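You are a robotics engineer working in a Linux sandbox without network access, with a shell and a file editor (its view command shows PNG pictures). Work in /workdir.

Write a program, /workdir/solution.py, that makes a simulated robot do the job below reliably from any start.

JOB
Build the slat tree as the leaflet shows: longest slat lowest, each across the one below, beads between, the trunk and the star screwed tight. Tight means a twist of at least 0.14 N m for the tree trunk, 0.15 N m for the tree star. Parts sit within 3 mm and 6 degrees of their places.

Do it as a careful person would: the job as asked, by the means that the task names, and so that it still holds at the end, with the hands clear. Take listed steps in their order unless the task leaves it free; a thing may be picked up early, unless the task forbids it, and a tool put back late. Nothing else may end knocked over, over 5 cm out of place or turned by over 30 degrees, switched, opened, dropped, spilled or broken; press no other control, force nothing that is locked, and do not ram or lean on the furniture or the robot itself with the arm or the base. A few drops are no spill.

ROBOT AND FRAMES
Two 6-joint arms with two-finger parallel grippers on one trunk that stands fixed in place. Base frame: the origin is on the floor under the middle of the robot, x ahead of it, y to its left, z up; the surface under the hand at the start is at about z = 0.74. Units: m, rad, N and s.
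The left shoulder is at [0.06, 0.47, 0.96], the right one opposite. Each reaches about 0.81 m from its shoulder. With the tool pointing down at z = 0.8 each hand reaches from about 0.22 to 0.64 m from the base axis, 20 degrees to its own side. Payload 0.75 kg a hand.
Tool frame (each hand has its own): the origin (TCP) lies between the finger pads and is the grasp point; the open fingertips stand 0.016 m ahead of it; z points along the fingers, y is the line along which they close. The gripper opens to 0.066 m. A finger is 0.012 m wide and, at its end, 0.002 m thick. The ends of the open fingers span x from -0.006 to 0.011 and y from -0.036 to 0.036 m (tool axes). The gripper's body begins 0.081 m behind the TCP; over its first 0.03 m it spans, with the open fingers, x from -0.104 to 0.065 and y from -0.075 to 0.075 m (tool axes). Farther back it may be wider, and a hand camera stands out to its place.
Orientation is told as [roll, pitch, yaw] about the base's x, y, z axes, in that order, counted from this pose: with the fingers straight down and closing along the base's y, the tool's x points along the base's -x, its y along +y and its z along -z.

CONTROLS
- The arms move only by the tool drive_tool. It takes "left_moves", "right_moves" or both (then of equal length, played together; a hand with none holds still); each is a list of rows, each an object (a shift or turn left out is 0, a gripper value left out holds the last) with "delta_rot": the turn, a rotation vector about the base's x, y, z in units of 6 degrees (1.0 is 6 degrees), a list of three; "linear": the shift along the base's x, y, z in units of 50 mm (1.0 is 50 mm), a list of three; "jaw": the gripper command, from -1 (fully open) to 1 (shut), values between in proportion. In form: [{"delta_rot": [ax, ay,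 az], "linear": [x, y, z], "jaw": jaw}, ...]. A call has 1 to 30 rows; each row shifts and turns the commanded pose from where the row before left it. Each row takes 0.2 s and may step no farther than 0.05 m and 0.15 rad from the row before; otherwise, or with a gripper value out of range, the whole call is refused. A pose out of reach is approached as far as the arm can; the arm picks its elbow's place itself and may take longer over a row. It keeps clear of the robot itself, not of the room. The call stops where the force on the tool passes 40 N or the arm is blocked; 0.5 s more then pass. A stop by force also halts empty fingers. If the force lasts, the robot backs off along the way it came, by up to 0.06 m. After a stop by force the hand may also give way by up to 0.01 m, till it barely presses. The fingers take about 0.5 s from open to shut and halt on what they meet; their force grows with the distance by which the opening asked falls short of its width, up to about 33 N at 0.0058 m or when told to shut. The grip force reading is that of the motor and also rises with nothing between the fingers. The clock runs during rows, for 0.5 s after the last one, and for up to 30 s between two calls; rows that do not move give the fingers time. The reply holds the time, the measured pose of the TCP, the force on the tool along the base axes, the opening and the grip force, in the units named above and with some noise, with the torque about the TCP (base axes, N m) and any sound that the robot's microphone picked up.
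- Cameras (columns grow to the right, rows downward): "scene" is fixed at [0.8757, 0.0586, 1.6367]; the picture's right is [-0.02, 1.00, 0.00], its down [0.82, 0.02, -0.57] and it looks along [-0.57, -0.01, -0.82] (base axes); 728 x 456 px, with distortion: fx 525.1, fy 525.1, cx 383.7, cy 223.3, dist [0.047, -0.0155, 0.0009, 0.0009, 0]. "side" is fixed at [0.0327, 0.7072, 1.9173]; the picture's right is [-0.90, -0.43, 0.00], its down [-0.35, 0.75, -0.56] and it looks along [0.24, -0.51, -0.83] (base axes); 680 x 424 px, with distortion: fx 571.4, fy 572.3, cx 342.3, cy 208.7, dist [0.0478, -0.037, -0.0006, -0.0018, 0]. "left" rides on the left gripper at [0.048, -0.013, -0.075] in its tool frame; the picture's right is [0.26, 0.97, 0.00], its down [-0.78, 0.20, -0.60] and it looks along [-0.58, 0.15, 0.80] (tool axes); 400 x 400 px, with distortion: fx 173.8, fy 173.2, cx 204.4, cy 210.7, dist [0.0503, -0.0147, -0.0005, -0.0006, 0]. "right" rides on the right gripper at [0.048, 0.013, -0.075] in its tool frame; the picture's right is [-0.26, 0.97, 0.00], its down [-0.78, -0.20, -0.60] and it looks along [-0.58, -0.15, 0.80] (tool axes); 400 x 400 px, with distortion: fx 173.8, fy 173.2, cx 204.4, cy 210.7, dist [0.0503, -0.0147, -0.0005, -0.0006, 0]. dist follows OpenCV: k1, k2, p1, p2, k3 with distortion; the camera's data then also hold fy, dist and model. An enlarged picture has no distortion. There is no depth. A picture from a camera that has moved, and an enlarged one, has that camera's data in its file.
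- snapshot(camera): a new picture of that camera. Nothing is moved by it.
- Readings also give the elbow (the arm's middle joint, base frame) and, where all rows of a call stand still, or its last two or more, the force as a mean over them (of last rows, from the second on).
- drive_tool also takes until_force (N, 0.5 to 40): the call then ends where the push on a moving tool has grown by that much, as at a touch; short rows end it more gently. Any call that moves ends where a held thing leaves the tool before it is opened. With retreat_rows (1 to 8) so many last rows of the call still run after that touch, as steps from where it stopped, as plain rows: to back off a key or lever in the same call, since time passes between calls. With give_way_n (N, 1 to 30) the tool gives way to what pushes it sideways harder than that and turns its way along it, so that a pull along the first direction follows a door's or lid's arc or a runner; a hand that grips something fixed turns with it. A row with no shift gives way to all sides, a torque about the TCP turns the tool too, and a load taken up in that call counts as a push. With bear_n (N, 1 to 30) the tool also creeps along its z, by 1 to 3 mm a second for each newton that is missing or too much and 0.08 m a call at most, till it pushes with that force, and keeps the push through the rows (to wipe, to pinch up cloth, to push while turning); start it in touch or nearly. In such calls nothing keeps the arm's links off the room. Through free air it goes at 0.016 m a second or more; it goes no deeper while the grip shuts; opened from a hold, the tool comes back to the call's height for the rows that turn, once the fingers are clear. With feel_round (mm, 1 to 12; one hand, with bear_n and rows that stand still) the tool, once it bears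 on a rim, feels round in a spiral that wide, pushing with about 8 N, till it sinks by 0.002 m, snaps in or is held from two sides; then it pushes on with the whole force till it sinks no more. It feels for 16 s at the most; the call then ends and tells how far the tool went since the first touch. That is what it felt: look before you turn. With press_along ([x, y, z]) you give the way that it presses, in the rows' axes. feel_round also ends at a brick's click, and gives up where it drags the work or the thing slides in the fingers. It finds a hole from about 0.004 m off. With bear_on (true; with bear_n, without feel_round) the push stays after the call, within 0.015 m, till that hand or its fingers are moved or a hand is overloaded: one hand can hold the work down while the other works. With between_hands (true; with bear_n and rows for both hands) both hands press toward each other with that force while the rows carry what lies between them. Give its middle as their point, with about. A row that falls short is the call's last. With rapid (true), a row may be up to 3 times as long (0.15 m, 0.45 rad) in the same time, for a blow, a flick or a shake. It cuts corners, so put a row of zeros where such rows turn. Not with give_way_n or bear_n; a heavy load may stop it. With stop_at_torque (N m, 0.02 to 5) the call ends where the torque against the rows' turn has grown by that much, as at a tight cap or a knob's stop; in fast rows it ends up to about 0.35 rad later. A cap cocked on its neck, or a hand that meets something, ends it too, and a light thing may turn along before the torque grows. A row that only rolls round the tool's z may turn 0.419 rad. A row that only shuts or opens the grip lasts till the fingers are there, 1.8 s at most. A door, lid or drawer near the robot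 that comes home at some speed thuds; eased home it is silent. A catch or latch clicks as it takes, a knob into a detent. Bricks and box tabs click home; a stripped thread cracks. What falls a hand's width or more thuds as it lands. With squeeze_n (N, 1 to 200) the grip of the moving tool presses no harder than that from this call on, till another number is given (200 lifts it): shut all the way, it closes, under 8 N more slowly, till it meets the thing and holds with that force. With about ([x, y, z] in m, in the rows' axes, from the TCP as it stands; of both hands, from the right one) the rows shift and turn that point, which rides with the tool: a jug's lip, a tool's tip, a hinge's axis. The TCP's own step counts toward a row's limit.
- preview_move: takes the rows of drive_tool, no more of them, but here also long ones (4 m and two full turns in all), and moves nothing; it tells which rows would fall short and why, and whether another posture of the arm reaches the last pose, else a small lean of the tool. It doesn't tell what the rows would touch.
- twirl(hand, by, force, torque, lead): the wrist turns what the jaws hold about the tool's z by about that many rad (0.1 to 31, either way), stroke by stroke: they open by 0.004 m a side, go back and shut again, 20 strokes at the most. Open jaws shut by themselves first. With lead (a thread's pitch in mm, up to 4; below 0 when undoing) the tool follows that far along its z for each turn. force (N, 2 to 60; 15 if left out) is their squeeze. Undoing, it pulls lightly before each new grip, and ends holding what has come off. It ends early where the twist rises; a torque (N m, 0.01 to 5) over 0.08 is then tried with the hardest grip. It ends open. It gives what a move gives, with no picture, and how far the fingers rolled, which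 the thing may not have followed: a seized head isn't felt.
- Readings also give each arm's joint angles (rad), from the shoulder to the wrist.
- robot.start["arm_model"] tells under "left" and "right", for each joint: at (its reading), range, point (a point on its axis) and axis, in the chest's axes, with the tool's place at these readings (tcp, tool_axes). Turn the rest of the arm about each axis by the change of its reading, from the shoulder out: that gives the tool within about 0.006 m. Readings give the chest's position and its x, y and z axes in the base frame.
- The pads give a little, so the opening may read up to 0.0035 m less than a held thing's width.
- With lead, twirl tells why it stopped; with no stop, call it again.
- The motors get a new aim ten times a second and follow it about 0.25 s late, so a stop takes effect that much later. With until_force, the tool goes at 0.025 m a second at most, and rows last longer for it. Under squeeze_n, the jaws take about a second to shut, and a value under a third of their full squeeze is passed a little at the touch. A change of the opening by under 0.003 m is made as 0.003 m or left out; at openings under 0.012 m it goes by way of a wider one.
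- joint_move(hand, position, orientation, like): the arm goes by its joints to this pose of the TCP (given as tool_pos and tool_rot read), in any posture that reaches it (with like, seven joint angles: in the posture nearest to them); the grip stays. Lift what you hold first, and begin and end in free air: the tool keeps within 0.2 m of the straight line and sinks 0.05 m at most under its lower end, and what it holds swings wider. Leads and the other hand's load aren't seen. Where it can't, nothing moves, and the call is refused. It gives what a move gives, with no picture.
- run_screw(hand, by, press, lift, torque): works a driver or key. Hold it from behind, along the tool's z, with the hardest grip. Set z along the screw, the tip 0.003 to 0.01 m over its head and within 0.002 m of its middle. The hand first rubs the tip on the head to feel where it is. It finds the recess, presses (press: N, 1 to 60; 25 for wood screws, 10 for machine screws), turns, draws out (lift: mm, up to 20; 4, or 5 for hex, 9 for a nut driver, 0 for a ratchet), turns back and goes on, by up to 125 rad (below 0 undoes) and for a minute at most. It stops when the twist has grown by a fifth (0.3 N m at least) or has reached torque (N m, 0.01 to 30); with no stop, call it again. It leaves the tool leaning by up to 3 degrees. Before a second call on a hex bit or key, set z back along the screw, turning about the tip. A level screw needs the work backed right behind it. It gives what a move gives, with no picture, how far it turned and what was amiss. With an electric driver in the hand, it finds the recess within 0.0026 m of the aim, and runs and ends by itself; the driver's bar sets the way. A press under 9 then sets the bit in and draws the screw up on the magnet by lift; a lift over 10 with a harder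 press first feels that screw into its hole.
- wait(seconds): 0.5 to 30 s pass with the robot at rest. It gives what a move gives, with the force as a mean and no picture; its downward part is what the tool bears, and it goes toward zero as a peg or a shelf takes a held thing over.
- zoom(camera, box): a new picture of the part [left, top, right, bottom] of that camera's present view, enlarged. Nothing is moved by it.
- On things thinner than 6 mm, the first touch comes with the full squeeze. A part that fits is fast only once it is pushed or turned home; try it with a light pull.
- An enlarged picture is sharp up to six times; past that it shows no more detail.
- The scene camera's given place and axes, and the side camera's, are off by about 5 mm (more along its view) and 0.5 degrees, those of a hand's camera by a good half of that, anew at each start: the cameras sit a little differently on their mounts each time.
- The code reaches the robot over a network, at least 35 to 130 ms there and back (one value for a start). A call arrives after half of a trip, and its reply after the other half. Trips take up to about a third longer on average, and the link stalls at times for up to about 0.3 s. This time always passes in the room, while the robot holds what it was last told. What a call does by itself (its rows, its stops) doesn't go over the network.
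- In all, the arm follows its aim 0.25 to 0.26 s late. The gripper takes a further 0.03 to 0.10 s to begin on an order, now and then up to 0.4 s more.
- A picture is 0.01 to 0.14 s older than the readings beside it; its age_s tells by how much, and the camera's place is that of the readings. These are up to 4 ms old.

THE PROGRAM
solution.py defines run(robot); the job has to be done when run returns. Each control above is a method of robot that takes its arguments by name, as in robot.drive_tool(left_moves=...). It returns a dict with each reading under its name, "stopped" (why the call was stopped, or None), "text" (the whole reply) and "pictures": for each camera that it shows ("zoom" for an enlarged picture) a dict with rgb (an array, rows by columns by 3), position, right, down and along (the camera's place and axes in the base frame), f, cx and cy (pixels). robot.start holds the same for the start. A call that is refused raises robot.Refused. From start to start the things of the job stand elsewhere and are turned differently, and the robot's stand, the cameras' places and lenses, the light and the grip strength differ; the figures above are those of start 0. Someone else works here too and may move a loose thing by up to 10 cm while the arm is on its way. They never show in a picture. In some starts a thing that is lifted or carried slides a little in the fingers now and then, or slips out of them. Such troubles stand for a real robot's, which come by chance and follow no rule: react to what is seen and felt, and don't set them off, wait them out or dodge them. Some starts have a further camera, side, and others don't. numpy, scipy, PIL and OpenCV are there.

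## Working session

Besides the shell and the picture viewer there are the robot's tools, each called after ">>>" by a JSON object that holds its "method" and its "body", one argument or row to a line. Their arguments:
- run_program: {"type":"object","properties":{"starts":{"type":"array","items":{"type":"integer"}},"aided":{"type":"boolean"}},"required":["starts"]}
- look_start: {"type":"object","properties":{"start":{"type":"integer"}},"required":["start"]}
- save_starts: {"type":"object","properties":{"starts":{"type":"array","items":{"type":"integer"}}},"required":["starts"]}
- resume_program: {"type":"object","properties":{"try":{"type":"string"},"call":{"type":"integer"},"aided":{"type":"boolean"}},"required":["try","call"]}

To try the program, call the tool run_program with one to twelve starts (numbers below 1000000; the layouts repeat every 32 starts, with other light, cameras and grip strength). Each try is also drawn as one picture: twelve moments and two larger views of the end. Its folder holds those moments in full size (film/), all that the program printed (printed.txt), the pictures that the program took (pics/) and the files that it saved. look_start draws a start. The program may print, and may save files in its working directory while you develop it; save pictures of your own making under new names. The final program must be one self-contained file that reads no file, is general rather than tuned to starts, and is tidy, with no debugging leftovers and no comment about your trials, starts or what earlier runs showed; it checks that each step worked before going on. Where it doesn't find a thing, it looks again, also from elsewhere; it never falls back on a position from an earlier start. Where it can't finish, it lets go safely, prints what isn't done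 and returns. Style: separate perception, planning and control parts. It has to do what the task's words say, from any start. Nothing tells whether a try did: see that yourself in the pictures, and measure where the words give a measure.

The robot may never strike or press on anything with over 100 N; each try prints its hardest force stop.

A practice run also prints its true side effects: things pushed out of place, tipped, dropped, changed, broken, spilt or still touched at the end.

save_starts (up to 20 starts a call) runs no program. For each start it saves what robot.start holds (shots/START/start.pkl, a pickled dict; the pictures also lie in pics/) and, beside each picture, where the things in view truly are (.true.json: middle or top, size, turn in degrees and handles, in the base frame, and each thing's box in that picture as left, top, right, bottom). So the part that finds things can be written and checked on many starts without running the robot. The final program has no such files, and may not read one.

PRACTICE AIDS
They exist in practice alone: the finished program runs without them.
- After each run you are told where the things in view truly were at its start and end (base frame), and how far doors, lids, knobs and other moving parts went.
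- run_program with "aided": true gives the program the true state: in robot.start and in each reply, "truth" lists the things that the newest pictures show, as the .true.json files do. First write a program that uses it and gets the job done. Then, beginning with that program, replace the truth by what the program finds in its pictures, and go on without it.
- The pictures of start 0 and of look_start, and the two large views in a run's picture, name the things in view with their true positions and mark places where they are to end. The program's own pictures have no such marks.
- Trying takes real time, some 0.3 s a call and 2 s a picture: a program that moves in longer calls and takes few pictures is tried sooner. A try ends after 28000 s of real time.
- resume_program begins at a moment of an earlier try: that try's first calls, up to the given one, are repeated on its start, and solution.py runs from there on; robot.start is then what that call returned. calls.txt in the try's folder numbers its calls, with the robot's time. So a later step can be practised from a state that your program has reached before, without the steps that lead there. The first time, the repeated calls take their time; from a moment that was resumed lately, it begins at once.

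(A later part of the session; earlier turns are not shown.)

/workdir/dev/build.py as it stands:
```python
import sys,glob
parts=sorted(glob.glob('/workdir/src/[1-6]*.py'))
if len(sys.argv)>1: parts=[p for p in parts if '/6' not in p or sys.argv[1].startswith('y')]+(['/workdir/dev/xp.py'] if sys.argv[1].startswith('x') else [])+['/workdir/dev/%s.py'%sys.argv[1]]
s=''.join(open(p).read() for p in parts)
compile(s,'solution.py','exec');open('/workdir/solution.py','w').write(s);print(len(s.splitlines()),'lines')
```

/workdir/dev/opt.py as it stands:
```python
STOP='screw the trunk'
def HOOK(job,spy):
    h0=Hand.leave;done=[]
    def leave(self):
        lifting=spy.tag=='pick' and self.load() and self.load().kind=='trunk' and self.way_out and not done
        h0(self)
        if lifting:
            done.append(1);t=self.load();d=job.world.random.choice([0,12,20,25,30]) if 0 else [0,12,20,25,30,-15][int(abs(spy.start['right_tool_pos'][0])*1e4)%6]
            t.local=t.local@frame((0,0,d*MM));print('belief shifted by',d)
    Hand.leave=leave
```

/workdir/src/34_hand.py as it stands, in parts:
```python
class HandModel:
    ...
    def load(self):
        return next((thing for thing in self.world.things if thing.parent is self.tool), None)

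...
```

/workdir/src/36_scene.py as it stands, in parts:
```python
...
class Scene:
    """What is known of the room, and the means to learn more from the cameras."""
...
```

>>> {"method": "run_program", "body": {
  "starts": [111,7,12,20,27,30],
  "aided": true
}}

```text
start 111: the program ran to its end; ended at 283 s after 186 calls; force stops 0; side effects: wj tree base is still touched; picture: runs/031_start111/film.png
truly, at the start (base frame, m): cast stone base middle [0.59, 0.116, 0.758], turned 90.0 degrees; tree slat middle [0.465, 0.294, 0.745], turned -86.0 degrees; barrel bead middle [0.355, -0.02, 0.747], turned 145.0 degrees; tree slat middle [0.651, 0.287, 0.745], turned -104.0 degrees; barrel bead middle [0.602, -0.004, 0.747], turned -173.0 degrees; tree slat middle [0.346, 0.342, 0.745], turned -104.0 degrees; barrel bead middle [0.438, -0.055, 0.747], turned -172.0 degrees; tree slat middle [0.579, 0.316, 0.745], turned -105.0 degrees; barrel bead middle [0.366, -0.141, 0.747], turned 157.0 degrees; tree slat middle [0.408, 0.19, 0.745], turned -100.0 degrees; barrel bead middle [0.449, -0.207, 0.747], turned -137.0 degrees; tree slat middle [0.517, 0.278, 0.745], turned -90.0 degrees; tree trunk middle [0.54, -0.126, 0.838], turned 176.0 degrees; tree star middle [0.535, -0.206, 0.781], turned -94.0 degrees; trunk holder middle [0.537, -0.166, 0.748], turned -94.0 degrees; ring quarter middle [0.376, -0.335, 0.749], turned -92.0 degrees
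truly, at the end (base frame, m): cast stone base middle [0.354, -0.057, 0.758], turned 60.0 degrees; tree slat middle [0.465, 0.294, 0.745], turned -86.0 degrees; barrel bead middle [0.334, -0.206, 0.747], turned 118.0 degrees; tree slat middle [0.651, 0.287, 0.745], turned -104.0 degrees; barrel bead middle [0.602, -0.004, 0.747], turned -173.0 degrees; tree slat middle [0.346, 0.342, 0.745], turned -104.0 degrees; barrel bead middle [0.474, -0.141, 0.747], turned -156.0 degrees; tree slat middle [0.579, 0.316, 0.745], turned -105.0 degrees; barrel bead middle [0.374, -0.224, 0.747], turned 142.0 degrees; tree slat middle [0.408, 0.19, 0.745], turned -100.0 degrees; barrel bead middle [0.449, -0.207, 0.747], turned -137.0 degrees; tree slat middle [0.517, 0.278, 0.745], turned -90.0 degrees; tree trunk middle [0.354, -0.057, 0.863], turned -175.0 degrees; tree star middle [0.534, -0.206, 0.781], turned -93.0 degrees; trunk holder middle [0.537, -0.166, 0.748], turned -93.0 degrees; ring quarter middle [0.376, -0.335, 0.749], turned -92.0 degrees
belief shifted by 30
halted
calls 186 sim 283 real 256 cpu 20

start 7: the program ran to its end; ended at 157 s after 106 calls; force stops 0; side effects: wj tree base is still touched; picture: runs/031_start7/film.png
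truly, at the start (base frame, m): cast stone base middle [0.439, 0.083, 0.758], turned -100.0 degrees; tree slat middle [0.466, 0.25, 0.745], turned -89.0 degrees; barrel bead middle [0.477, -0.071, 0.747], turned -161.0 degrees; tree slat middle [0.652, 0.226, 0.745], turned -92.0 degrees; barrel bead middle [0.613, -0.008, 0.747], turned -44.0 degrees; tree slat middle [0.34, 0.239, 0.745], turned -87.0 degrees; barrel bead middle [0.456, -0.148, 0.747], turned -42.0 degrees; tree slat middle [0.575, 0.128, 0.745], turned -113.0 degrees; barrel bead middle [0.47, -0.217, 0.747], turned 165.0 degrees; tree slat middle [0.395, 0.236, 0.745], turned 75.0 degrees; barrel bead middle [0.33, -0.204, 0.747], turned 92.0 degrees; tree slat middle [0.549, 0.238, 0.745], turned -84.0 degrees; tree trunk middle [0.61, -0.128, 0.838], turned 158.0 degrees; tree star middle [0.58, -0.202, 0.781], turned -112.0 degrees; trunk holder middle [0.595, -0.165, 0.748], turned -112.0 degrees; ring quarter middle [0.376, -0.385, 0.749], turned -92.0 degrees
truly, at the end (base frame, m): cast stone base middle [0.35, -0.048, 0.758], turned -108.0 degrees; tree slat middle [0.466, 0.25, 0.745], turned -89.0 degrees; barrel bead middle [0.477, -0.071, 0.747], turned -161.0 degrees; tree slat middle [0.652, 0.226, 0.745], turned -92.0 degrees; barrel bead middle [0.613, -0.008, 0.747], turned -44.0 degrees; tree slat middle [0.34, 0.239, 0.745], turned -87.0 degrees; barrel bead middle [0.456, -0.148, 0.747], turned -42.0 degrees; tree slat middle [0.575, 0.128, 0.745], turned -113.0 degrees; barrel bead middle [0.47, -0.217, 0.747], turned 165.0 degrees; tree slat middle [0.395, 0.236, 0.745], turned 75.0 degrees; barrel bead middle [0.33, -0.204, 0.747], turned 92.0 degrees; tree slat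 middle [0.549, 0.238, 0.745], turned -84.0 degrees; tree trunk middle [0.35, -0.048, 0.863], turned -173.0 degrees; tree star middle [0.58, -0.203, 0.781], turned -112.0 degrees; trunk holder middle [0.595, -0.165, 0.748], turned -112.0 degrees; ring quarter middle [0.376, -0.385, 0.749], turned -92.0 degrees
belief shifted by 25
halted
calls 106 sim 157 real 147 cpu 11

start 12: the program ran to its end; ended at 158 s after 107 calls; force stops 0; side effects: wj tree base is still touched; picture: runs/031_start12/film.png
truly, at the start (base frame, m): cast stone base middle [0.401, 0.001, 0.758], turned 18.0 degrees; tree slat middle [0.469, 0.202, 0.745], turned -86.0 degrees; barrel bead middle [0.401, -0.154, 0.747], turned -156.0 degrees; tree slat middle [0.636, 0.201, 0.745], turned -86.0 degrees; barrel bead middle [0.442, -0.113, 0.747], turned -179.0 degrees; tree slat middle [0.316, 0.177, 0.745], turned -86.0 degrees; barrel bead middle [0.515, -0.087, 0.747], turned 180.0 degrees; tree slat middle [0.572, 0.206, 0.745], turned -87.0 degrees; barrel bead middle [0.48, -0.165, 0.747], turned 169.0 degrees; tree slat middle [0.367, 0.141, 0.745], turned -95.0 degrees; barrel bead middle [0.351, -0.16, 0.747], turned -52.0 degrees; tree slat middle [0.522, 0.216, 0.745], turned -88.0 degrees; tree trunk middle [0.555, -0.165, 0.838], turned -146.0 degrees; tree star middle [0.599, -0.231, 0.781], turned -56.0 degrees; trunk holder middle [0.577, -0.198, 0.748], turned -56.0 degrees; ring quarter middle [0.376, -0.435, 0.749], turned -92.0 degrees
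truly, at the end (base frame, m): cast stone base middle [0.336, -0.04, 0.758], turned 18.0 degrees; tree slat middle [0.469, 0.202, 0.745], turned -86.0 degrees; barrel bead middle [0.401, -0.154, 0.747], turned -156.0 degrees; tree slat middle [0.636, 0.201, 0.745], turned -86.0 degrees; barrel bead middle [0.442, -0.113, 0.747], turned -179.0 degrees; tree slat middle [0.316, 0.177, 0.745], turned -86.0 degrees; barrel bead middle [0.515, -0.087, 0.747], turned 180.0 degrees; tree slat middle [0.572, 0.206, 0.745], turned -87.0 degrees; barrel bead middle [0.48, -0.165, 0.747], turned 169.0 degrees; tree slat middle [0.367, 0.141, 0.745], turned -95.0 degrees; barrel bead middle [0.351, -0.16, 0.747], turned -52.0 degrees; tree slat middle [0.522, 0.216, 0.745], turned -88.0 degrees; tree trunk middle [0.336, -0.04, 0.863], turned -117.0 degrees; tree star middle [0.599, -0.231, 0.781], turned -56.0 degrees; trunk holder middle [0.576, -0.198, 0.748], turned -56.0 degrees; ring quarter middle [0.376, -0.435, 0.749], turned -92.0 degrees
belief shifted by 12
halted
calls 107 sim 158 real 149 cpu 12

start 20: the program ran to its end; ended at 231 s after 160 calls; force stops 0; side effects: wj tree base is still touched; picture: runs/031_start20/film.png
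truly, at the start (base frame, m): cast stone base middle [0.478, -0.031, 0.758], turned 12.0 degrees; tree slat middle [0.411, 0.172, 0.745], turned -93.0 degrees; barrel bead middle [0.28, -0.087, 0.747], turned 143.0 degrees; tree slat middle [0.58, 0.183, 0.745], turned -92.0 degrees; barrel bead middle [0.426, -0.169, 0.747], turned -179.0 degrees; tree slat middle [0.288, 0.132, 0.745], turned -70.0 degrees; barrel bead middle [0.382, -0.095, 0.747], turned -142.0 degrees; tree slat middle [0.507, 0.225, 0.745], turned -87.0 degrees; barrel bead middle [0.298, -0.161, 0.747], turned -164.0 degrees; tree slat middle [0.359, 0.129, 0.745], turned -85.0 degrees; barrel bead middle [0.316, -0.311, 0.747], turned -89.0 degrees; tree slat middle [0.46, 0.215, 0.745], turned 84.0 degrees; tree trunk middle [0.499, -0.169, 0.838], turned -154.0 degrees; tree star middle [0.534, -0.241, 0.781], turned -64.0 degrees; trunk holder middle [0.517, -0.205, 0.748], turned -64.0 degrees; ring quarter middle [0.326, -0.435, 0.749], turned -92.0 degrees
truly, at the end (base frame, m): cast stone base middle [0.338, -0.037, 0.758], turned 26.0 degrees; tree slat middle [0.411, 0.172, 0.745], turned -93.0 degrees; barrel bead middle [0.274, -0.189, 0.747], turned 119.0 degrees; tree slat middle [0.58, 0.183, 0.745], turned -92.0 degrees; barrel bead middle [0.426, -0.169, 0.747], turned -179.0 degrees; tree slat middle [0.288, 0.132, 0.745], turned -70.0 degrees; barrel bead middle [0.391, -0.193, 0.747], turned -154.0 degrees; tree slat middle [0.507, 0.225, 0.745], turned -87.0 degrees; barrel bead middle [0.298, -0.161, 0.747], turned -164.0 degrees; tree slat middle [0.359, 0.129, 0.745], turned -85.0 degrees; barrel bead middle [0.316, -0.311, 0.747], turned -89.0 degrees; tree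 slat middle [0.46, 0.215, 0.745], turned 84.0 degrees; tree trunk middle [0.338, -0.037, 0.863], turned -133.0 degrees; tree star middle [0.534, -0.241, 0.781], turned -64.0 degrees; trunk holder middle [0.517, -0.205, 0.748], turned -64.0 degrees; leaflet middle [0.739, -0.037, 0.873], turned -84.0 degrees
belief shifted by 25
halted
calls 160 sim 231 real 212 cpu 20

start 27: the program ran to its end; ended at 239 s after 156 calls; force stops 0; side effects: wj tree base is still touched; picture: runs/031_start27/film.png
truly, at the start (base frame, m): cast stone base middle [0.352, 0.049, 0.758], turned -179.0 degrees; tree slat middle [0.473, 0.31, 0.745], turned -95.0 degrees; barrel bead middle [0.412, -0.059, 0.747], turned 123.0 degrees; tree slat middle [0.639, 0.215, 0.745], turned -96.0 degrees; barrel bead middle [0.482, 0.03, 0.747], turned -177.0 degrees; tree slat middle [0.367, 0.337, 0.745], turned -90.0 degrees; barrel bead middle [0.342, -0.086, 0.747], turned -152.0 degrees; tree slat middle [0.536, 0.168, 0.745], turned -98.0 degrees; barrel bead middle [0.474, -0.1, 0.747], turned 116.0 degrees; tree slat middle [0.413, 0.254, 0.745], turned -93.0 degrees; barrel bead middle [0.46, -0.208, 0.747], turned -178.0 degrees; tree slat middle [0.549, 0.335, 0.745], turned -80.0 degrees; tree trunk middle [0.618, -0.068, 0.838], turned 151.0 degrees; tree star middle [0.579, -0.138, 0.781], turned -119.0 degrees; ring quarter middle [0.376, -0.335, 0.749], turned -92.0 degrees; trunk holder middle [0.599, -0.103, 0.748], turned -119.0 degrees
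truly, at the end (base frame, m): cast stone base middle [0.338, -0.04, 0.758], turned -178.0 degrees; tree slat middle [0.473, 0.31, 0.745], turned -95.0 degrees; barrel bead middle [0.459, -0.149, 0.747], turned 99.0 degrees; tree slat middle [0.639, 0.215, 0.745], turned -96.0 degrees; barrel bead middle [0.482, 0.03, 0.747], turned -177.0 degrees; tree slat middle [0.367, 0.337, 0.745], turned -90.0 degrees; barrel bead middle [0.399, -0.19, 0.747], turned -174.0 degrees; tree slat middle [0.536, 0.168, 0.745], turned -98.0 degrees; barrel bead middle [0.474, -0.1, 0.747], turned 116.0 degrees; tree slat middle [0.413, 0.254, 0.745], turned -93.0 degrees; barrel bead middle [0.46, -0.208, 0.747], turned -178.0 degrees; tree slat middle [0.549, 0.335, 0.745], turned -80.0 degrees; tree trunk middle [0.338, -0.04, 0.863], turned -156.0 degrees; tree star middle [0.578, -0.14, 0.781], turned -119.0 degrees; trunk holder middle [0.598, -0.105, 0.748], turned -119.0 degrees; ring quarter middle [0.376, -0.335, 0.749], turned -92.0 degrees
belief shifted by 0
halted
calls 156 sim 239 real 221 cpu 16

start 30: the program ran to its end; ended at 176 s after 109 calls; force stops 0; side effects: wj tree base is still touched; wj trunk is still touched; picture: runs/031_start30/film.png
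truly, at the start (base frame, m): cast stone base middle [0.373, -0.107, 0.758], turned 61.0 degrees; tree slat middle [0.359, 0.145, 0.745], turned -87.0 degrees; barrel bead middle [0.231, -0.136, 0.747], turned 36.0 degrees; tree slat middle [0.546, 0.086, 0.745], turned -82.0 degrees; barrel bead middle [0.474, -0.138, 0.747], turned -162.0 degrees; tree slat middle [0.242, 0.152, 0.745], turned 112.0 degrees; barrel bead middle [0.272, -0.148, 0.747], turned 180.0 degrees; tree slat middle [0.471, 0.189, 0.745], turned -95.0 degrees; barrel bead middle [0.36, -0.217, 0.747], turned -159.0 degrees; tree slat middle [0.308, 0.188, 0.745], turned -90.0 degrees; barrel bead middle [0.296, -0.356, 0.747], turned -178.0 degrees; tree slat middle [0.405, 0.177, 0.745], turned -91.0 degrees; tree trunk middle [0.483, -0.267, 0.838], turned 178.0 degrees; tree star middle [0.48, -0.347, 0.781], turned -92.0 degrees; trunk holder middle [0.482, -0.307, 0.748], turned -92.0 degrees; ring quarter middle [0.381, -0.485, 0.749], turned -88.0 degrees
truly, at the end (base frame, m): cast stone base middle [0.339, -0.041, 0.759], turned 76.0 degrees; tree slat middle [0.359, 0.145, 0.745], turned -87.0 degrees; barrel bead middle [0.231, -0.136, 0.747], turned 36.0 degrees; tree slat middle [0.546, 0.086, 0.745], turned -82.0 degrees; barrel bead middle [0.474, -0.138, 0.747], turned -162.0 degrees; tree slat middle [0.242, 0.152, 0.745], turned 112.0 degrees; barrel bead middle [0.272, -0.148, 0.747], turned 180.0 degrees; tree slat middle [0.471, 0.189, 0.745], turned -95.0 degrees; barrel bead middle [0.36, -0.217, 0.747], turned -159.0 degrees; tree slat middle [0.308, 0.188, 0.745], turned -90.0 degrees; barrel bead middle [0.296, -0.356, 0.747], turned -178.0 degrees; tree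 slat middle [0.405, 0.177, 0.745], turned -91.0 degrees; tree trunk middle [0.339, -0.041, 0.862], turned 82.0 degrees; tree star middle [0.48, -0.347, 0.781], turned -92.0 degrees; trunk holder middle [0.481, -0.307, 0.748], turned -92.0 degrees; leaflet middle [0.714, -0.068, 0.873], turned -96.0 degrees
belief shifted by 25
halted
calls 109 sim 176 real 176 cpu 15
```

```bash
cd /workdir; rm -rf runs/031_*/pics; for r in 111 7 12 20 30; do echo "== $r"; awk '/pick G\(right trunk/{on=1} /hold_down/{on=0} on' runs/031_start$r/trace.txt | awk '/holds/{on=1} on' | cut -c1-130; done
```

```text
== 111
 145   235    holds (True, 0.0044)
 149   237    . lez 0.5mm 0.3deg ho9 be9 st8 0.1s
 149   237    . scz 0.1mm 0.0deg ho9 be9 be9 st9 TR3 0.3s
 149   237    . siz 1.3mm 0.1deg ho9 be9 st9 TR2 0.2s
 149   237      again sc tr8(148)
 149   237      again si tr9(137)
 149   237      REFIT trunk 30.5mm 0.9deg
 150   237    . ri 0.3mm 0.1deg ho9 sl9 sl9 be9 st9 tr9 0.2s
 151   237    . riz 0.2mm 0.1deg ho9 be9 st9 tr8 0.1s
 151   237    = ('gap 4.4', 'in hand', '[-1.3  0.1  1. ]', '[ 0.  -0.7  0.1]')
== 7
  65   109    holds (True, 0.0047)
  69   110    . lez 0.0mm 0.0deg  0.1s
  69   110    . scz 3.3mm 0.2deg ho9 be9 st8 TR4 0.2s
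  69   110    . siz 3.9mm 0.2deg ho9 be7 be9 st9 tr9 0.2s
  69   110      again sc tr8(156)
  69   110      again si tr9(193)
  69   110      REFIT trunk 4.5mm 0.3deg
  70   110    . ri 0.5mm 0.1deg ho9 sl9 sl9 be9 tr9 0.2s
  71   110    . riz 0.1mm 0.0deg ho9 sl9 be9 tr8 0.1s
  71   110    = ('gap 4.7', 'in hand', '[-1.1  0.4  1. ]', '[-0.1 -0.7  0.1]')
== 12
  67   112    holds (True, 0.0046)
  71   113    . lez 0.1mm 0.1deg be9 0.1s
  71   113    . scz 0.8mm 0.0deg ho9 be9 be9 be9 st9 tr9 0.2s
  71   113    . siz 0.4mm 0.0deg ho9 st8 tr9 0.1s
  72   113    . ri 0.2mm 0.1deg ho9 sl9 sl9 be9 st9 tr9 0.2s
  73   113    . riz 0.1mm 0.0deg ho9 be9 st8 tr8 0.1s
  73   113    = ('gap 4.6', 'in hand', '[-2.3 -0.   0. ]', '[ 0.1 -0.7 -0. ]')
== 20
 119   184    holds (True, 0.0044)
 123   186    . lez 0.3mm 0.2deg ho8 st9 TR5 0.2s
 123   186    . scz 0.2mm 0.0deg ho9 ba9 be9 be9 st9 tr8 0.2s
 123   186    . siz 0.5mm 0.0deg ho9 be9 be9 st8 tr9 0.1s
 123   186      again le tr9(131)
 123   186      again sc tr9(161)
 123   186      again si tr9(137)
 123   186      REFIT trunk 0.2mm 0.1deg
 124   186    . ri 0.5mm 0.1deg ho9 sl9 st8 tr9 0.1s
 125   186    . riz 0.3mm 0.1deg ho9 st9 tr9 0.1s
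 125   186    = ('gap 4.4', 'in hand', '[ 0.5 -0.5 -0.5]', '[ 0.2  0.1 -0. ]')
== 30
  64   108    holds (True, 0.0045)
  68   110    . lez 0.6mm 0.4deg st8 tr7 ho9 0.1s
  68   110    . scz 1.0mm 0.1deg be9 be9 st9 TR4 ho9 0.3s
  68   110    . siz 1.9mm 0.1deg be9 st9 TR4 ho9 0.2s
  68   110      again sc TR4(-3)
  68   110      again si TR5(25)
  68   110      again le tr7(50)
  68   110      again sc tr8(140)
  68   110      again si TR2(-108)
  68   110      again le tr9(91)
  68   110      REFIT trunk 13.3mm 0.2deg
  68   110      again si tr9(166)
  68   110      again le tr9(91)
  68   110      again sc tr8(161)
  68   110      REFIT trunk 0.4mm 0.5deg
  69   110    . ri 0.2mm 0.1deg be9 st9 tr9 ho9 sl9 0.2s
  70   110    . riz 0.3mm 0.0deg st8 tr9 ho9 0.1s
  70   110    = ('gap 4.5', 'in hand', '[ 0.3  0.2 -0.3]', '[-0.1 -0.  -0.8]')
```

```bash
cd /workdir; for d in runs/02[4-9]_* runs/030_*; do n=$(grep -c "\. si" $d/trace.txt 2>/dev/null); [ "$n" = 0 ] && echo -n "$d "; done; echo; cat > dev/t.py <<'EOF'
import pickle
print([n for n in range(32) if 'side' not in pickle.load(open(f'../shots/{n}/start.pkl','rb'))['pictures']])
EOF
cd dev; python t.py
```

```text
runs/028_start71 
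[]
```

```bash
cd /workdir; cat > dev/noside.py <<'EOF'
_i=Scene.__init__
def _init(self,robot,world):
    robot.start=dict(robot.start,pictures={k:v for k,v in robot.start['pictures'].items() if k!='side'})
    _i(self,robot,world)
Scene.__init__=_init
EOF
cp dev/noside.py dev/opt.py; python dev/build.py y1
```

```text
2826 lines
```

>>> {"method": "run_program", "body": {
  "starts": [122,123,124,125,126,127,128,129,130,131,132,133],
  "aided": true
}}

```text
start 122: the program ran to its end; ended at 1394 s after 887 calls; force stops 0; side effects: none; picture: runs/032_start122/film.png
truly, at the start (base frame, m): cast stone base middle [0.373, 0.022, 0.758], turned 112.0 degrees; tree slat middle [0.476, 0.195, 0.745], turned -92.0 degrees; barrel bead middle [0.495, -0.087, 0.747], turned 174.0 degrees; tree slat middle [0.643, 0.182, 0.745], turned -91.0 degrees; barrel bead middle [0.523, -0.209, 0.747], turned -178.0 degrees; tree slat middle [0.347, 0.213, 0.745], turned -95.0 degrees; barrel bead middle [0.454, -0.164, 0.747], turned 170.0 degrees; tree slat middle [0.573, 0.236, 0.745], turned -86.0 degrees; barrel bead middle [0.455, -0.268, 0.747], turned 176.0 degrees; tree slat middle [0.419, 0.152, 0.745], turned -109.0 degrees; barrel bead middle [0.413, -0.246, 0.747], turned 172.0 degrees; tree slat middle [0.568, 0.099, 0.745], turned -111.0 degrees; tree trunk middle [0.578, -0.035, 0.838], turned -168.0 degrees; tree star middle [0.595, -0.113, 0.781], turned -78.0 degrees; trunk holder middle [0.587, -0.074, 0.748], turned -78.0 degrees
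truly, at the end (base frame, m): cast stone base middle [0.362, -0.056, 0.758], turned 98.0 degrees; tree slat middle [0.361, -0.056, 0.805], turned -121.0 degrees; barrel bead middle [0.362, -0.056, 0.818], turned 166.0 degrees; tree slat middle [0.361, -0.056, 0.831], turned -31.0 degrees; barrel bead middle [0.361, -0.056, 0.895], turned -154.0 degrees; tree slat middle [0.361, -0.056, 0.857], turned 58.0 degrees; barrel bead middle [0.361, -0.056, 0.844], turned 137.0 degrees; tree slat middle [0.361, -0.056, 0.882], turned -33.0 degrees; barrel bead middle [0.361, -0.056, 0.921], turned -151.0 degrees; tree slat middle [0.361, -0.056, 0.908], turned -122.0 degrees; barrel bead middle [0.361, -0.056, 0.869], turned -146.0 degrees; tree slat middle [0.361, -0.056, 0.934], turned -33.0 degrees; tree trunk middle [0.362, -0.056, 0.858], turned -173.0 degrees; tree star middle [0.362, -0.056, 0.973], turned -20.0 degrees; ring quarter middle [0.376, -0.435, 0.749], turned -92.0 degrees
The tree is built.
calls 887 sim 1392 real 2500 cpu 93

start 123: the program ran to its end; ended at 1566 s after 960 calls; force stops 0; side effects: none; picture: runs/032_start123/film.png
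truly, at the start (base frame, m): cast stone base middle [0.352, 0.049, 0.758], turned -179.0 degrees; tree slat middle [0.473, 0.31, 0.745], turned -95.0 degrees; barrel bead middle [0.412, -0.059, 0.747], turned 123.0 degrees; tree slat middle [0.639, 0.215, 0.745], turned -96.0 degrees; barrel bead middle [0.482, 0.03, 0.747], turned -177.0 degrees; tree slat middle [0.367, 0.337, 0.745], turned -90.0 degrees; barrel bead middle [0.342, -0.086, 0.747], turned -152.0 degrees; tree slat middle [0.536, 0.168, 0.745], turned -98.0 degrees; barrel bead middle [0.474, -0.1, 0.747], turned 116.0 degrees; tree slat middle [0.413, 0.254, 0.745], turned -93.0 degrees; barrel bead middle [0.46, -0.208, 0.747], turned -178.0 degrees; tree slat middle [0.549, 0.335, 0.745], turned -80.0 degrees; tree trunk middle [0.618, -0.068, 0.838], turned 151.0 degrees; tree star middle [0.579, -0.138, 0.781], turned -119.0 degrees; ring quarter middle [0.376, -0.335, 0.749], turned -92.0 degrees; trunk holder middle [0.599, -0.103, 0.748], turned -119.0 degrees
truly, at the end (base frame, m): cast stone base middle [0.337, -0.053, 0.758], turned 176.0 degrees; tree slat middle [0.337, -0.052, 0.805], turned 143.0 degrees; barrel bead middle [0.337, -0.052, 0.895], turned 115.0 degrees; tree slat middle [0.337, -0.053, 0.831], turned -129.0 degrees; barrel bead middle [0.337, -0.052, 0.844], turned 165.0 degrees; tree slat middle [0.337, -0.052, 0.857], turned 142.0 degrees; barrel bead middle [0.337, -0.052, 0.921], turned -174.0 degrees; tree slat middle [0.337, -0.052, 0.882], turned -128.0 degrees; barrel bead middle [0.337, -0.053, 0.818], turned 140.0 degrees; tree slat middle [0.337, -0.052, 0.908], turned 140.0 degrees; barrel bead middle [0.337, -0.052, 0.869], turned -160.0 degrees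; tree slat middle [0.337, -0.052, 0.934], turned -129.0 degrees; tree trunk middle [0.337, -0.053, 0.858], turned -167.0 degrees; tree star middle [0.337, -0.053, 0.973], turned -25.0 degrees; ring quarter middle [0.376, -0.335, 0.749], turned -92.0 degrees; ring quarter middle [0.481, -0.336, 0.749], turned -88.0 degrees
To thread slat 3: the slat is not where it was
The tree is built.
calls 960 sim 1565 real 2597 cpu 101

start 124: the program ran to its end; ended at 1341 s after 879 calls; force stops 0; side effects: none; picture: runs/032_start124/film.png
truly, at the start (base frame, m): cast stone base middle [0.399, -0.025, 0.758], turned -31.0 degrees; tree slat middle [0.412, 0.17, 0.745], turned -86.0 degrees; barrel bead middle [0.435, -0.173, 0.747], turned 180.0 degrees; tree slat middle [0.582, 0.07, 0.745], turned -90.0 degrees; barrel bead middle [0.306, -0.187, 0.747], turned 179.0 degrees; tree slat middle [0.282, 0.046, 0.745], turned -95.0 degrees; barrel bead middle [0.347, -0.23, 0.747], turned 148.0 degrees; tree slat middle [0.528, 0.121, 0.745], turned -101.0 degrees; barrel bead middle [0.426, -0.308, 0.747], turned -168.0 degrees; tree slat middle [0.36, 0.167, 0.745], turned -85.0 degrees; barrel bead middle [0.288, -0.334, 0.747], turned -19.0 degrees; tree slat middle [0.475, 0.143, 0.745], turned -96.0 degrees; tree trunk middle [0.495, -0.207, 0.838], turned 178.0 degrees; tree star middle [0.492, -0.287, 0.781], turned -92.0 degrees; trunk holder middle [0.493, -0.247, 0.748], turned -92.0 degrees; ring quarter middle [0.431, -0.485, 0.749], turned -88.0 degrees
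truly, at the end (base frame, m): cast stone base middle [0.35, -0.051, 0.758], turned -33.0 degrees; tree slat middle [0.35, -0.051, 0.805], turned 144.0 degrees; barrel bead middle [0.35, -0.051, 0.844], turned 166.0 degrees; tree slat middle [0.35, -0.051, 0.831], turned -126.0 degrees; barrel bead middle [0.35, -0.051, 0.818], turned -169.0 degrees; tree slat middle [0.35, -0.051, 0.857], turned -36.0 degrees; barrel bead middle [0.35, -0.051, 0.869], turned 172.0 degrees; tree slat middle [0.349, -0.051, 0.882], turned -126.0 degrees; barrel bead middle [0.349, -0.051, 0.921], turned -103.0 degrees; tree slat middle [0.349, -0.051, 0.908], turned 143.0 degrees; barrel bead middle [0.349, -0.051, 0.895], turned -87.0 degrees; tree slat middle [0.35, -0.05, 0.934], turned -128.0 degrees; tree trunk middle [0.35, -0.051, 0.858], turned -19.0 degrees; tree star middle [0.35, -0.051, 0.973], turned -19.0 degrees; ring quarter middle [0.326, -0.485, 0.749], turned -92.0 degrees; trunk holder middle [0.493, -0.247, 0.748], turned -92.0 degrees
To thread bead 2: the bead is not where it was
To thread bead 4: the bead is not where it was
The tree is built.
calls 879 sim 1339 real 2377 cpu 95

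start 125: the program ran to its end; ended at 1336 s after 858 calls; force stops 0; side effects: none; picture: runs/032_start125/film.png
truly, at the start (base frame, m): cast stone base middle [0.438, 0.048, 0.758], turned 113.0 degrees; tree slat middle [0.405, 0.229, 0.745], turned -93.0 degrees; barrel bead middle [0.461, -0.084, 0.747], turned -48.0 degrees; tree slat middle [0.589, 0.28, 0.745], turned -90.0 degrees; barrel bead middle [0.313, -0.107, 0.747], turned -179.0 degrees; tree slat middle [0.295, 0.158, 0.745], turned -109.0 degrees; barrel bead middle [0.354, -0.125, 0.747], turned 164.0 degrees; tree slat middle [0.597, 0.119, 0.745], turned -90.0 degrees; barrel bead middle [0.363, -0.205, 0.747], turned -180.0 degrees; tree slat middle [0.36, 0.281, 0.745], turned -93.0 degrees; barrel bead middle [0.283, -0.153, 0.747], turned 83.0 degrees; tree slat middle [0.473, 0.316, 0.745], turned -52.0 degrees; tree trunk middle [0.539, -0.089, 0.838], turned -157.0 degrees; tree star middle [0.57, -0.162, 0.781], turned -67.0 degrees; trunk holder middle [0.555, -0.125, 0.748], turned -67.0 degrees; ring quarter middle [0.326, -0.385, 0.749], turned -92.0 degrees
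truly, at the end (base frame, m): cast stone base middle [0.318, -0.028, 0.758], turned 92.0 degrees; tree slat middle [0.318, -0.029, 0.805], turned -137.0 degrees; barrel bead middle [0.318, -0.029, 0.844], turned -127.0 degrees; tree slat middle [0.318, -0.029, 0.831], turned -48.0 degrees; barrel bead middle [0.318, -0.029, 0.921], turned -153.0 degrees; tree slat middle [0.318, -0.029, 0.856], turned -138.0 degrees; barrel bead middle [0.318, -0.029, 0.869], turned 149.0 degrees; tree slat middle [0.318, -0.029, 0.882], turned -46.0 degrees; barrel bead middle [0.318, -0.029, 0.895], turned 171.0 degrees; tree slat middle [0.318, -0.029, 0.908], turned 43.0 degrees; barrel bead middle [0.318, -0.029, 0.818], turned 66.0 degrees; tree slat middle [0.318, -0.029, 0.934], turned 132.0 degrees; tree trunk middle [0.318, -0.028, 0.858], turned -140.0 degrees; tree star middle [0.318, -0.028, 0.973], turned 126.0 degrees; ring quarter middle [0.326, -0.385, 0.749], turned -92.0 degrees; ring quarter middle [0.431, -0.385, 0.749], turned -88.0 degrees
To thread bead 1: the bead is not where it was
The tree is built.
calls 858 sim 1334 real 2531 cpu 83

start 126: the program ran to its end; ended at 1288 s after 832 calls; force stops 0; side effects: none; picture: runs/032_start126/film.png
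truly, at the start (base frame, m): cast stone base middle [0.373, -0.107, 0.758], turned 61.0 degrees; tree slat middle [0.359, 0.145, 0.745], turned -87.0 degrees; barrel bead middle [0.231, -0.136, 0.747], turned 36.0 degrees; tree slat middle [0.546, 0.086, 0.745], turned -82.0 degrees; barrel bead middle [0.474, -0.138, 0.747], turned -162.0 degrees; tree slat middle [0.242, 0.152, 0.745], turned 112.0 degrees; barrel bead middle [0.272, -0.148, 0.747], turned 180.0 degrees; tree slat middle [0.471, 0.189, 0.745], turned -95.0 degrees; barrel bead middle [0.36, -0.217, 0.747], turned -159.0 degrees; tree slat middle [0.308, 0.188, 0.745], turned -90.0 degrees; barrel bead middle [0.296, -0.356, 0.747], turned -178.0 degrees; tree slat middle [0.405, 0.177, 0.745], turned -91.0 degrees; tree trunk middle [0.483, -0.267, 0.838], turned 178.0 degrees; tree star middle [0.48, -0.347, 0.781], turned -92.0 degrees; trunk holder middle [0.482, -0.307, 0.748], turned -92.0 degrees; ring quarter middle [0.381, -0.485, 0.749], turned -88.0 degrees
truly, at the end (base frame, m): cast stone base middle [0.337, -0.043, 0.758], turned 56.0 degrees; tree slat middle [0.337, -0.043, 0.805], turned 146.0 degrees; barrel bead middle [0.337, -0.043, 0.921], turned 20.0 degrees; tree slat middle [0.337, -0.043, 0.831], turned -124.0 degrees; barrel bead middle [0.337, -0.043, 0.844], turned -124.0 degrees; tree slat middle [0.337, -0.043, 0.856], turned 145.0 degrees; barrel bead middle [0.337, -0.043, 0.818], turned -143.0 degrees; tree slat middle [0.337, -0.043, 0.882], turned -124.0 degrees; barrel bead middle [0.337, -0.043, 0.869], turned -146.0 degrees; tree slat middle [0.337, -0.043, 0.908], turned 145.0 degrees; barrel bead middle [0.337, -0.043, 0.895], turned -114.0 degrees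; tree slat middle [0.337, -0.043, 0.934], turned -126.0 degrees; tree trunk middle [0.337, -0.043, 0.858], turned -14.0 degrees; tree star middle [0.337, -0.043, 0.973], turned -21.0 degrees; ring quarter middle [0.276, -0.485, 0.749], turned -92.0 degrees; trunk holder middle [0.481, -0.308, 0.748], turned -93.0 degrees
To set the base within reach: the base slipped out of the right hand
To thread bead 2: the bead is not where it was
The tree is built.
calls 832 sim 1286 real 2390 cpu 84

start 127: the program ran to its end; ended at 1516 s after 931 calls; force stops 0; side effects: none; picture: runs/032_start127/film.png
truly, at the start (base frame, m): cast stone base middle [0.565, 0.026, 0.758], turned -152.0 degrees; tree slat middle [0.519, 0.272, 0.745], turned -84.0 degrees; barrel bead middle [0.41, 0.034, 0.747], turned 159.0 degrees; tree slat middle [0.696, 0.228, 0.745], turned -76.0 degrees; barrel bead middle [0.533, -0.142, 0.747], turned 177.0 degrees; tree slat middle [0.383, 0.23, 0.745], turned -87.0 degrees; barrel bead middle [0.507, -0.092, 0.747], turned -171.0 degrees; tree slat middle [0.621, 0.273, 0.745], turned -92.0 degrees; barrel bead middle [0.517, -0.231, 0.747], turned -146.0 degrees; tree slat middle [0.459, 0.247, 0.745], turned -92.0 degrees; barrel bead middle [0.474, -0.24, 0.747], turned 178.0 degrees; tree slat middle [0.575, 0.282, 0.745], turned -94.0 degrees; tree trunk middle [0.642, -0.115, 0.838], turned 179.0 degrees; tree star middle [0.641, -0.195, 0.781], turned -91.0 degrees; ring quarter middle [0.426, -0.385, 0.749], turned -92.0 degrees; trunk holder middle [0.642, -0.155, 0.748], turned -91.0 degrees
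truly, at the end (base frame, m): cast stone base middle [0.394, -0.096, 0.758], turned 176.0 degrees; tree slat middle [0.394, -0.096, 0.805], turned -115.0 degrees; barrel bead middle [0.394, -0.096, 0.818], turned 148.0 degrees; tree slat middle [0.394, -0.096, 0.831], turned -24.0 degrees; barrel bead middle [0.394, -0.096, 0.844], turned 152.0 degrees; tree slat middle [0.394, -0.096, 0.856], turned 66.0 degrees; barrel bead middle [0.394, -0.096, 0.921], turned 178.0 degrees; tree slat middle [0.394, -0.097, 0.882], turned -23.0 degrees; barrel bead middle [0.394, -0.096, 0.895], turned -109.0 degrees; tree slat middle [0.394, -0.096, 0.908], turned 66.0 degrees; barrel bead middle [0.394, -0.096, 0.869], turned -168.0 degrees; tree slat middle [0.394, -0.096, 0.934], turned -22.0 degrees; tree trunk middle [0.394, -0.096, 0.858], turned 152.0 degrees; tree star middle [0.394, -0.096, 0.973], turned -48.0 degrees; ring quarter middle [0.426, -0.385, 0.749], turned -92.0 degrees; ring quarter middle [0.531, -0.386, 0.749], turned -88.0 degrees
To check the slats: not all slats are to be seen in their places
The tree is built.
calls 931 sim 1515 real 2489 cpu 94

start 128: the program ran to its end; ended at 1339 s after 827 calls; force stops 0; side effects: none; picture: runs/032_start128/film.png
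truly, at the start (base frame, m): cast stone base middle [0.321, 0.051, 0.758], turned -18.0 degrees; tree slat middle [0.409, 0.259, 0.745], turned -92.0 degrees; barrel bead middle [0.447, 0.049, 0.747], turned 112.0 degrees; tree slat middle [0.596, 0.254, 0.745], turned -97.0 degrees; barrel bead middle [0.337, -0.078, 0.747], turned 45.0 degrees; tree slat middle [0.293, 0.213, 0.745], turned -88.0 degrees; barrel bead middle [0.305, -0.151, 0.747], turned 150.0 degrees; tree slat middle [0.53, 0.166, 0.745], turned -81.0 degrees; barrel bead middle [0.438, -0.248, 0.747], turned -175.0 degrees; tree slat middle [0.358, 0.183, 0.745], turned -94.0 degrees; barrel bead middle [0.396, -0.268, 0.747], turned -148.0 degrees; tree slat middle [0.47, 0.27, 0.745], turned -71.0 degrees; tree trunk middle [0.513, -0.091, 0.838], turned 170.0 degrees; tree star middle [0.5, -0.17, 0.781], turned -100.0 degrees; trunk holder middle [0.507, -0.131, 0.748], turned -100.0 degrees; ring quarter middle [0.326, -0.385, 0.749], turned -92.0 degrees
truly, at the end (base frame, m): cast stone base middle [0.332, -0.045, 0.758], turned -26.0 degrees; tree slat middle [0.332, -0.045, 0.805], turned 135.0 degrees; barrel bead middle [0.332, -0.045, 0.818], turned 91.0 degrees; tree slat middle [0.331, -0.045, 0.831], turned -134.0 degrees; barrel bead middle [0.332, -0.046, 0.895], turned 108.0 degrees; tree slat middle [0.332, -0.045, 0.857], turned 136.0 degrees; barrel bead middle [0.331, -0.045, 0.921], turned 125.0 degrees; tree slat middle [0.331, -0.045, 0.882], turned -134.0 degrees; barrel bead middle [0.331, -0.045, 0.844], turned -146.0 degrees; tree slat middle [0.331, -0.045, 0.908], turned 135.0 degrees; barrel bead middle [0.332, -0.046, 0.869], turned -127.0 degrees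; tree slat middle [0.331, -0.045, 0.934], turned 44.0 degrees; tree trunk middle [0.332, -0.045, 0.858], turned -171.0 degrees; tree star middle [0.332, -0.045, 0.973], turned -23.0 degrees; ring quarter middle [0.326, -0.385, 0.749], turned -92.0 degrees; ring quarter middle [0.431, -0.385, 0.749], turned -88.0 degrees
To thread bead 1: the bead is not where it was
The tree is built.
calls 827 sim 1337 real 2329 cpu 90

start 129: the program ran to its end; ended at 1442 s after 900 calls; force stops 0; side effects: none; picture: runs/032_start129/film.png
truly, at the start (base frame, m): cast stone base middle [0.48, -0.001, 0.758], turned -13.0 degrees; tree slat middle [0.366, 0.242, 0.745], turned -88.0 degrees; barrel bead middle [0.322, -0.067, 0.747], turned -98.0 degrees; tree slat middle [0.535, 0.252, 0.745], turned -98.0 degrees; barrel bead middle [0.389, -0.077, 0.747], turned 170.0 degrees; tree slat middle [0.258, 0.13, 0.745], turned -90.0 degrees; barrel bead middle [0.428, -0.242, 0.747], turned -169.0 degrees; tree slat middle [0.466, 0.242, 0.745], turned -88.0 degrees; barrel bead middle [0.332, -0.129, 0.747], turned -171.0 degrees; tree slat middle [0.289, 0.291, 0.745], turned -61.0 degrees; barrel bead middle [0.353, -0.201, 0.747], turned -115.0 degrees; tree slat middle [0.413, 0.223, 0.745], turned -98.0 degrees; tree trunk middle [0.501, -0.162, 0.838], turned -175.0 degrees; tree star middle [0.507, -0.241, 0.781], turned -85.0 degrees; trunk holder middle [0.504, -0.201, 0.748], turned -85.0 degrees
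truly, at the end (base frame, m): cast stone base middle [0.316, -0.034, 0.758], turned -35.0 degrees; tree slat middle [0.315, -0.034, 0.805], turned 141.0 degrees; barrel bead middle [0.316, -0.034, 0.895], turned -114.0 degrees; tree slat middle [0.316, -0.034, 0.831], turned 52.0 degrees; barrel bead middle [0.316, -0.034, 0.921], turned 169.0 degrees; tree slat middle [0.316, -0.034, 0.857], turned 140.0 degrees; barrel bead middle [0.315, -0.034, 0.869], turned -143.0 degrees; tree slat middle [0.316, -0.034, 0.882], turned 51.0 degrees; barrel bead middle [0.316, -0.033, 0.818], turned -146.0 degrees; tree slat middle [0.316, -0.034, 0.908], turned 140.0 degrees; barrel bead middle [0.316, -0.034, 0.844], turned -102.0 degrees; tree slat middle [0.315, -0.034, 0.934], turned 49.0 degrees; tree trunk middle [0.316, -0.034, 0.858], turned -168.0 degrees; tree star middle [0.316, -0.034, 0.973], turned -16.0 degrees; ring quarter middle [0.276, -0.385, 0.749], turned -92.0 degrees; ring quarter middle [0.381, -0.385, 0.749], turned -88.0 degrees
To put the star on: the star is not where it was
The tree is built.
calls 900 sim 1440 real 2521 cpu 107

start 130: the program ran to its end; ended at 1393 s after 871 calls; force stops 0; side effects: none; picture: runs/032_start130/film.png
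truly, at the start (base frame, m): cast stone base middle [0.414, -0.03, 0.758], turned -77.0 degrees; tree slat middle [0.31, 0.209, 0.745], turned -91.0 degrees; barrel bead middle [0.221, -0.105, 0.747], turned 161.0 degrees; tree slat middle [0.51, 0.198, 0.745], turned -87.0 degrees; barrel bead middle [0.274, -0.142, 0.747], turned -155.0 degrees; tree slat middle [0.19, 0.157, 0.745], turned -92.0 degrees; barrel bead middle [0.373, -0.269, 0.747], turned 34.0 degrees; tree slat middle [0.421, 0.24, 0.745], turned -96.0 degrees; barrel bead middle [0.33, -0.148, 0.747], turned -151.0 degrees; tree slat middle [0.238, 0.198, 0.745], turned -85.0 degrees; barrel bead middle [0.242, -0.227, 0.747], turned -97.0 degrees; tree slat middle [0.398, 0.106, 0.745], turned -120.0 degrees; tree trunk middle [0.446, -0.194, 0.838], turned -160.0 degrees; tree star middle [0.474, -0.269, 0.781], turned -70.0 degrees; trunk holder middle [0.46, -0.232, 0.748], turned -70.0 degrees; ring quarter middle [0.331, -0.435, 0.749], turned -88.0 degrees
truly, at the end (base frame, m): cast stone base middle [0.341, -0.041, 0.758], turned -67.0 degrees; tree slat middle [0.34, -0.041, 0.805], turned 147.0 degrees; barrel bead middle [0.34, -0.041, 0.921], turned -163.0 degrees; tree slat middle [0.341, -0.041, 0.831], turned -124.0 degrees; barrel bead middle [0.34, -0.041, 0.844], turned -177.0 degrees; tree slat middle [0.341, -0.041, 0.857], turned 147.0 degrees; barrel bead middle [0.341, -0.041, 0.895], turned 58.0 degrees; tree slat middle [0.34, -0.041, 0.882], turned 55.0 degrees; barrel bead middle [0.341, -0.041, 0.818], turned -142.0 degrees; tree slat middle [0.34, -0.041, 0.908], turned 144.0 degrees; barrel bead middle [0.341, -0.041, 0.869], turned -161.0 degrees; tree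 slat middle [0.34, -0.041, 0.934], turned -125.0 degrees; tree trunk middle [0.341, -0.041, 0.858], turned 9.0 degrees; tree star middle [0.341, -0.041, 0.973], turned -27.0 degrees; ring quarter middle [0.226, -0.435, 0.749], turned -92.0 degrees; ring quarter middle [0.331, -0.435, 0.749], turned -88.0 degrees
To thread slat 3: the slat was out of reach
The tree is built.
calls 871 sim 1391 real 2321 cpu 87

start 131: the program ran to its end; ended at 1358 s after 853 calls; force stops 0; side effects: none; picture: runs/032_start131/film.png
truly, at the start (base frame, m): cast stone base middle [0.437, 0.06, 0.758], turned -148.0 degrees; tree slat middle [0.413, 0.256, 0.745], turned -92.0 degrees; barrel bead middle [0.406, -0.038, 0.747], turned -168.0 degrees; tree slat middle [0.595, 0.14, 0.745], turned -104.0 degrees; barrel bead middle [0.29, -0.062, 0.747], turned 147.0 degrees; tree slat middle [0.278, 0.199, 0.745], turned -100.0 degrees; barrel bead middle [0.467, -0.058, 0.747], turned 175.0 degrees; tree slat middle [0.53, 0.25, 0.745], turned -91.0 degrees; barrel bead middle [0.426, -0.112, 0.747], turned 146.0 degrees; tree slat middle [0.339, 0.256, 0.745], turned -87.0 degrees; barrel bead middle [0.46, -0.241, 0.747], turned -53.0 degrees; tree slat middle [0.472, 0.247, 0.745], turned -59.0 degrees; tree trunk middle [0.556, -0.157, 0.838], turned 178.0 degrees; tree star middle [0.553, -0.237, 0.781], turned -92.0 degrees; leaflet middle [0.743, -0.004, 0.873], turned -91.0 degrees
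truly, at the end (base frame, m): cast stone base middle [0.319, -0.029, 0.758], turned -173.0 degrees; tree slat middle [0.319, -0.028, 0.805], turned 136.0 degrees; barrel bead middle [0.319, -0.029, 0.921], turned 160.0 degrees; tree slat middle [0.319, -0.028, 0.831], turned -134.0 degrees; barrel bead middle [0.319, -0.028, 0.895], turned 126.0 degrees; tree slat middle [0.319, -0.028, 0.857], turned 136.0 degrees; barrel bead middle [0.319, -0.028, 0.844], turned 162.0 degrees; tree slat middle [0.319, -0.028, 0.882], turned 45.0 degrees; barrel bead middle [0.319, -0.028, 0.818], turned 177.0 degrees; tree slat middle [0.319, -0.028, 0.908], turned 134.0 degrees; barrel bead middle [0.319, -0.028, 0.869], turned -68.0 degrees; tree slat middle [0.319, -0.028, 0.934], turned 43.0 degrees; tree trunk middle [0.319, -0.029, 0.858], turned -163.0 degrees; tree star middle [0.319, -0.029, 0.973], turned -32.0 degrees; ring quarter middle [0.326, -0.385, 0.749], turned -92.0 degrees; ring quarter middle [0.431, -0.385, 0.749], turned -88.0 degrees
To thread bead 3: the bead is not where it was
The tree is built.
calls 853 sim 1356 real 2265 cpu 78

start 132: the program ran to its end; ended at 1369 s after 864 calls; force stops 0; side effects: none; picture: runs/032_start132/film.png
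truly, at the start (base frame, m): cast stone base middle [0.308, -0.024, 0.758], turned -102.0 degrees; tree slat middle [0.408, 0.215, 0.745], turned -88.0 degrees; barrel bead middle [0.398, -0.036, 0.747], turned 55.0 degrees; tree slat middle [0.575, 0.282, 0.745], turned -88.0 degrees; barrel bead middle [0.443, -0.066, 0.747], turned 45.0 degrees; tree slat middle [0.285, 0.181, 0.745], turned -94.0 degrees; barrel bead middle [0.428, -0.111, 0.747], turned 146.0 degrees; tree slat middle [0.532, 0.273, 0.745], turned -91.0 degrees; barrel bead middle [0.395, -0.223, 0.747], turned -170.0 degrees; tree slat middle [0.337, 0.202, 0.745], turned -91.0 degrees; barrel bead middle [0.408, -0.163, 0.747], turned -161.0 degrees; tree slat middle [0.453, 0.259, 0.745], turned -91.0 degrees; tree trunk middle [0.519, -0.098, 0.838], turned -157.0 degrees; tree star middle [0.55, -0.171, 0.781], turned -67.0 degrees; trunk holder middle [0.535, -0.134, 0.748], turned -67.0 degrees; ring quarter middle [0.326, -0.385, 0.749], turned -92.0 degrees
truly, at the end (base frame, m): cast stone base middle [0.322, -0.021, 0.758], turned -98.0 degrees; tree slat middle [0.321, -0.021, 0.805], turned -36.0 degrees; barrel bead middle [0.321, -0.02, 0.921], turned 4.0 degrees; tree slat middle [0.321, -0.021, 0.831], turned -125.0 degrees; barrel bead middle [0.321, -0.021, 0.818], turned 126.0 degrees; tree slat middle [0.321, -0.02, 0.856], turned 145.0 degrees; barrel bead middle [0.321, -0.021, 0.844], turned 169.0 degrees; tree slat middle [0.321, -0.02, 0.882], turned 54.0 degrees; barrel bead middle [0.321, -0.02, 0.895], turned -139.0 degrees; tree slat middle [0.321, -0.02, 0.908], turned 142.0 degrees; barrel bead middle [0.321, -0.02, 0.869], turned -143.0 degrees; tree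 slat middle [0.321, -0.02, 0.934], turned 53.0 degrees; tree trunk middle [0.322, -0.021, 0.858], turned -129.0 degrees; tree star middle [0.322, -0.021, 0.973], turned 155.0 degrees; ring quarter middle [0.326, -0.385, 0.749], turned -92.0 degrees; ring quarter middle [0.431, -0.385, 0.749], turned -88.0 degrees
The tree is built.
calls 864 sim 1368 real 2407 cpu 84

start 133: the program ran to its end; ended at 1447 s after 876 calls; force stops 0; side effects: none; picture: runs/032_start133/film.png
truly, at the start (base frame, m): cast stone base middle [0.391, 0.109, 0.758], turned 140.0 degrees; tree slat middle [0.369, 0.332, 0.745], turned -94.0 degrees; barrel bead middle [0.271, 0.012, 0.747], turned 168.0 degrees; tree slat middle [0.526, 0.356, 0.745], turned -86.0 degrees; barrel bead middle [0.395, -0.025, 0.747], turned -154.0 degrees; tree slat middle [0.253, 0.225, 0.745], turned -85.0 degrees; barrel bead middle [0.3, -0.066, 0.747], turned 156.0 degrees; tree slat middle [0.47, 0.363, 0.745], turned -86.0 degrees; barrel bead middle [0.334, -0.005, 0.747], turned -21.0 degrees; tree slat middle [0.311, 0.305, 0.745], turned -97.0 degrees; barrel bead middle [0.242, -0.097, 0.747], turned -148.0 degrees; tree slat middle [0.434, 0.233, 0.745], turned -115.0 degrees; tree trunk middle [0.493, -0.059, 0.838], turned 168.0 degrees; tree star middle [0.476, -0.138, 0.781], turned -102.0 degrees; trunk holder middle [0.484, -0.098, 0.748], turned -102.0 degrees; ring quarter middle [0.381, -0.285, 0.749], turned -88.0 degrees
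truly, at the end (base frame, m): cast stone base middle [0.345, -0.084, 0.758], turned 128.0 degrees; tree slat middle [0.346, -0.084, 0.805], turned 157.0 degrees; barrel bead middle [0.345, -0.084, 0.818], turned -174.0 degrees; tree slat middle [0.345, -0.084, 0.831], turned -112.0 degrees; barrel bead middle [0.345, -0.084, 0.895], turned 176.0 degrees; tree slat middle [0.345, -0.084, 0.856], turned 158.0 degrees; barrel bead middle [0.346, -0.084, 0.844], turned -156.0 degrees; tree slat middle [0.345, -0.084, 0.882], turned -111.0 degrees; barrel bead middle [0.345, -0.084, 0.869], turned -19.0 degrees; tree slat middle [0.345, -0.084, 0.908], turned 157.0 degrees; barrel bead middle [0.345, -0.084, 0.921], turned -101.0 degrees; tree slat middle [0.345, -0.084, 0.934], turned 68.0 degrees; tree trunk middle [0.345, -0.084, 0.858], turned 174.0 degrees; tree star middle [0.345, -0.084, 0.973], turned -12.0 degrees; ring quarter middle [0.276, -0.285, 0.749], turned -92.0 degrees; ring quarter middle [0.381, -0.285, 0.749], turned -88.0 degrees
The tree is built.
calls 876 sim 1445 real 2518 cpu 82
```

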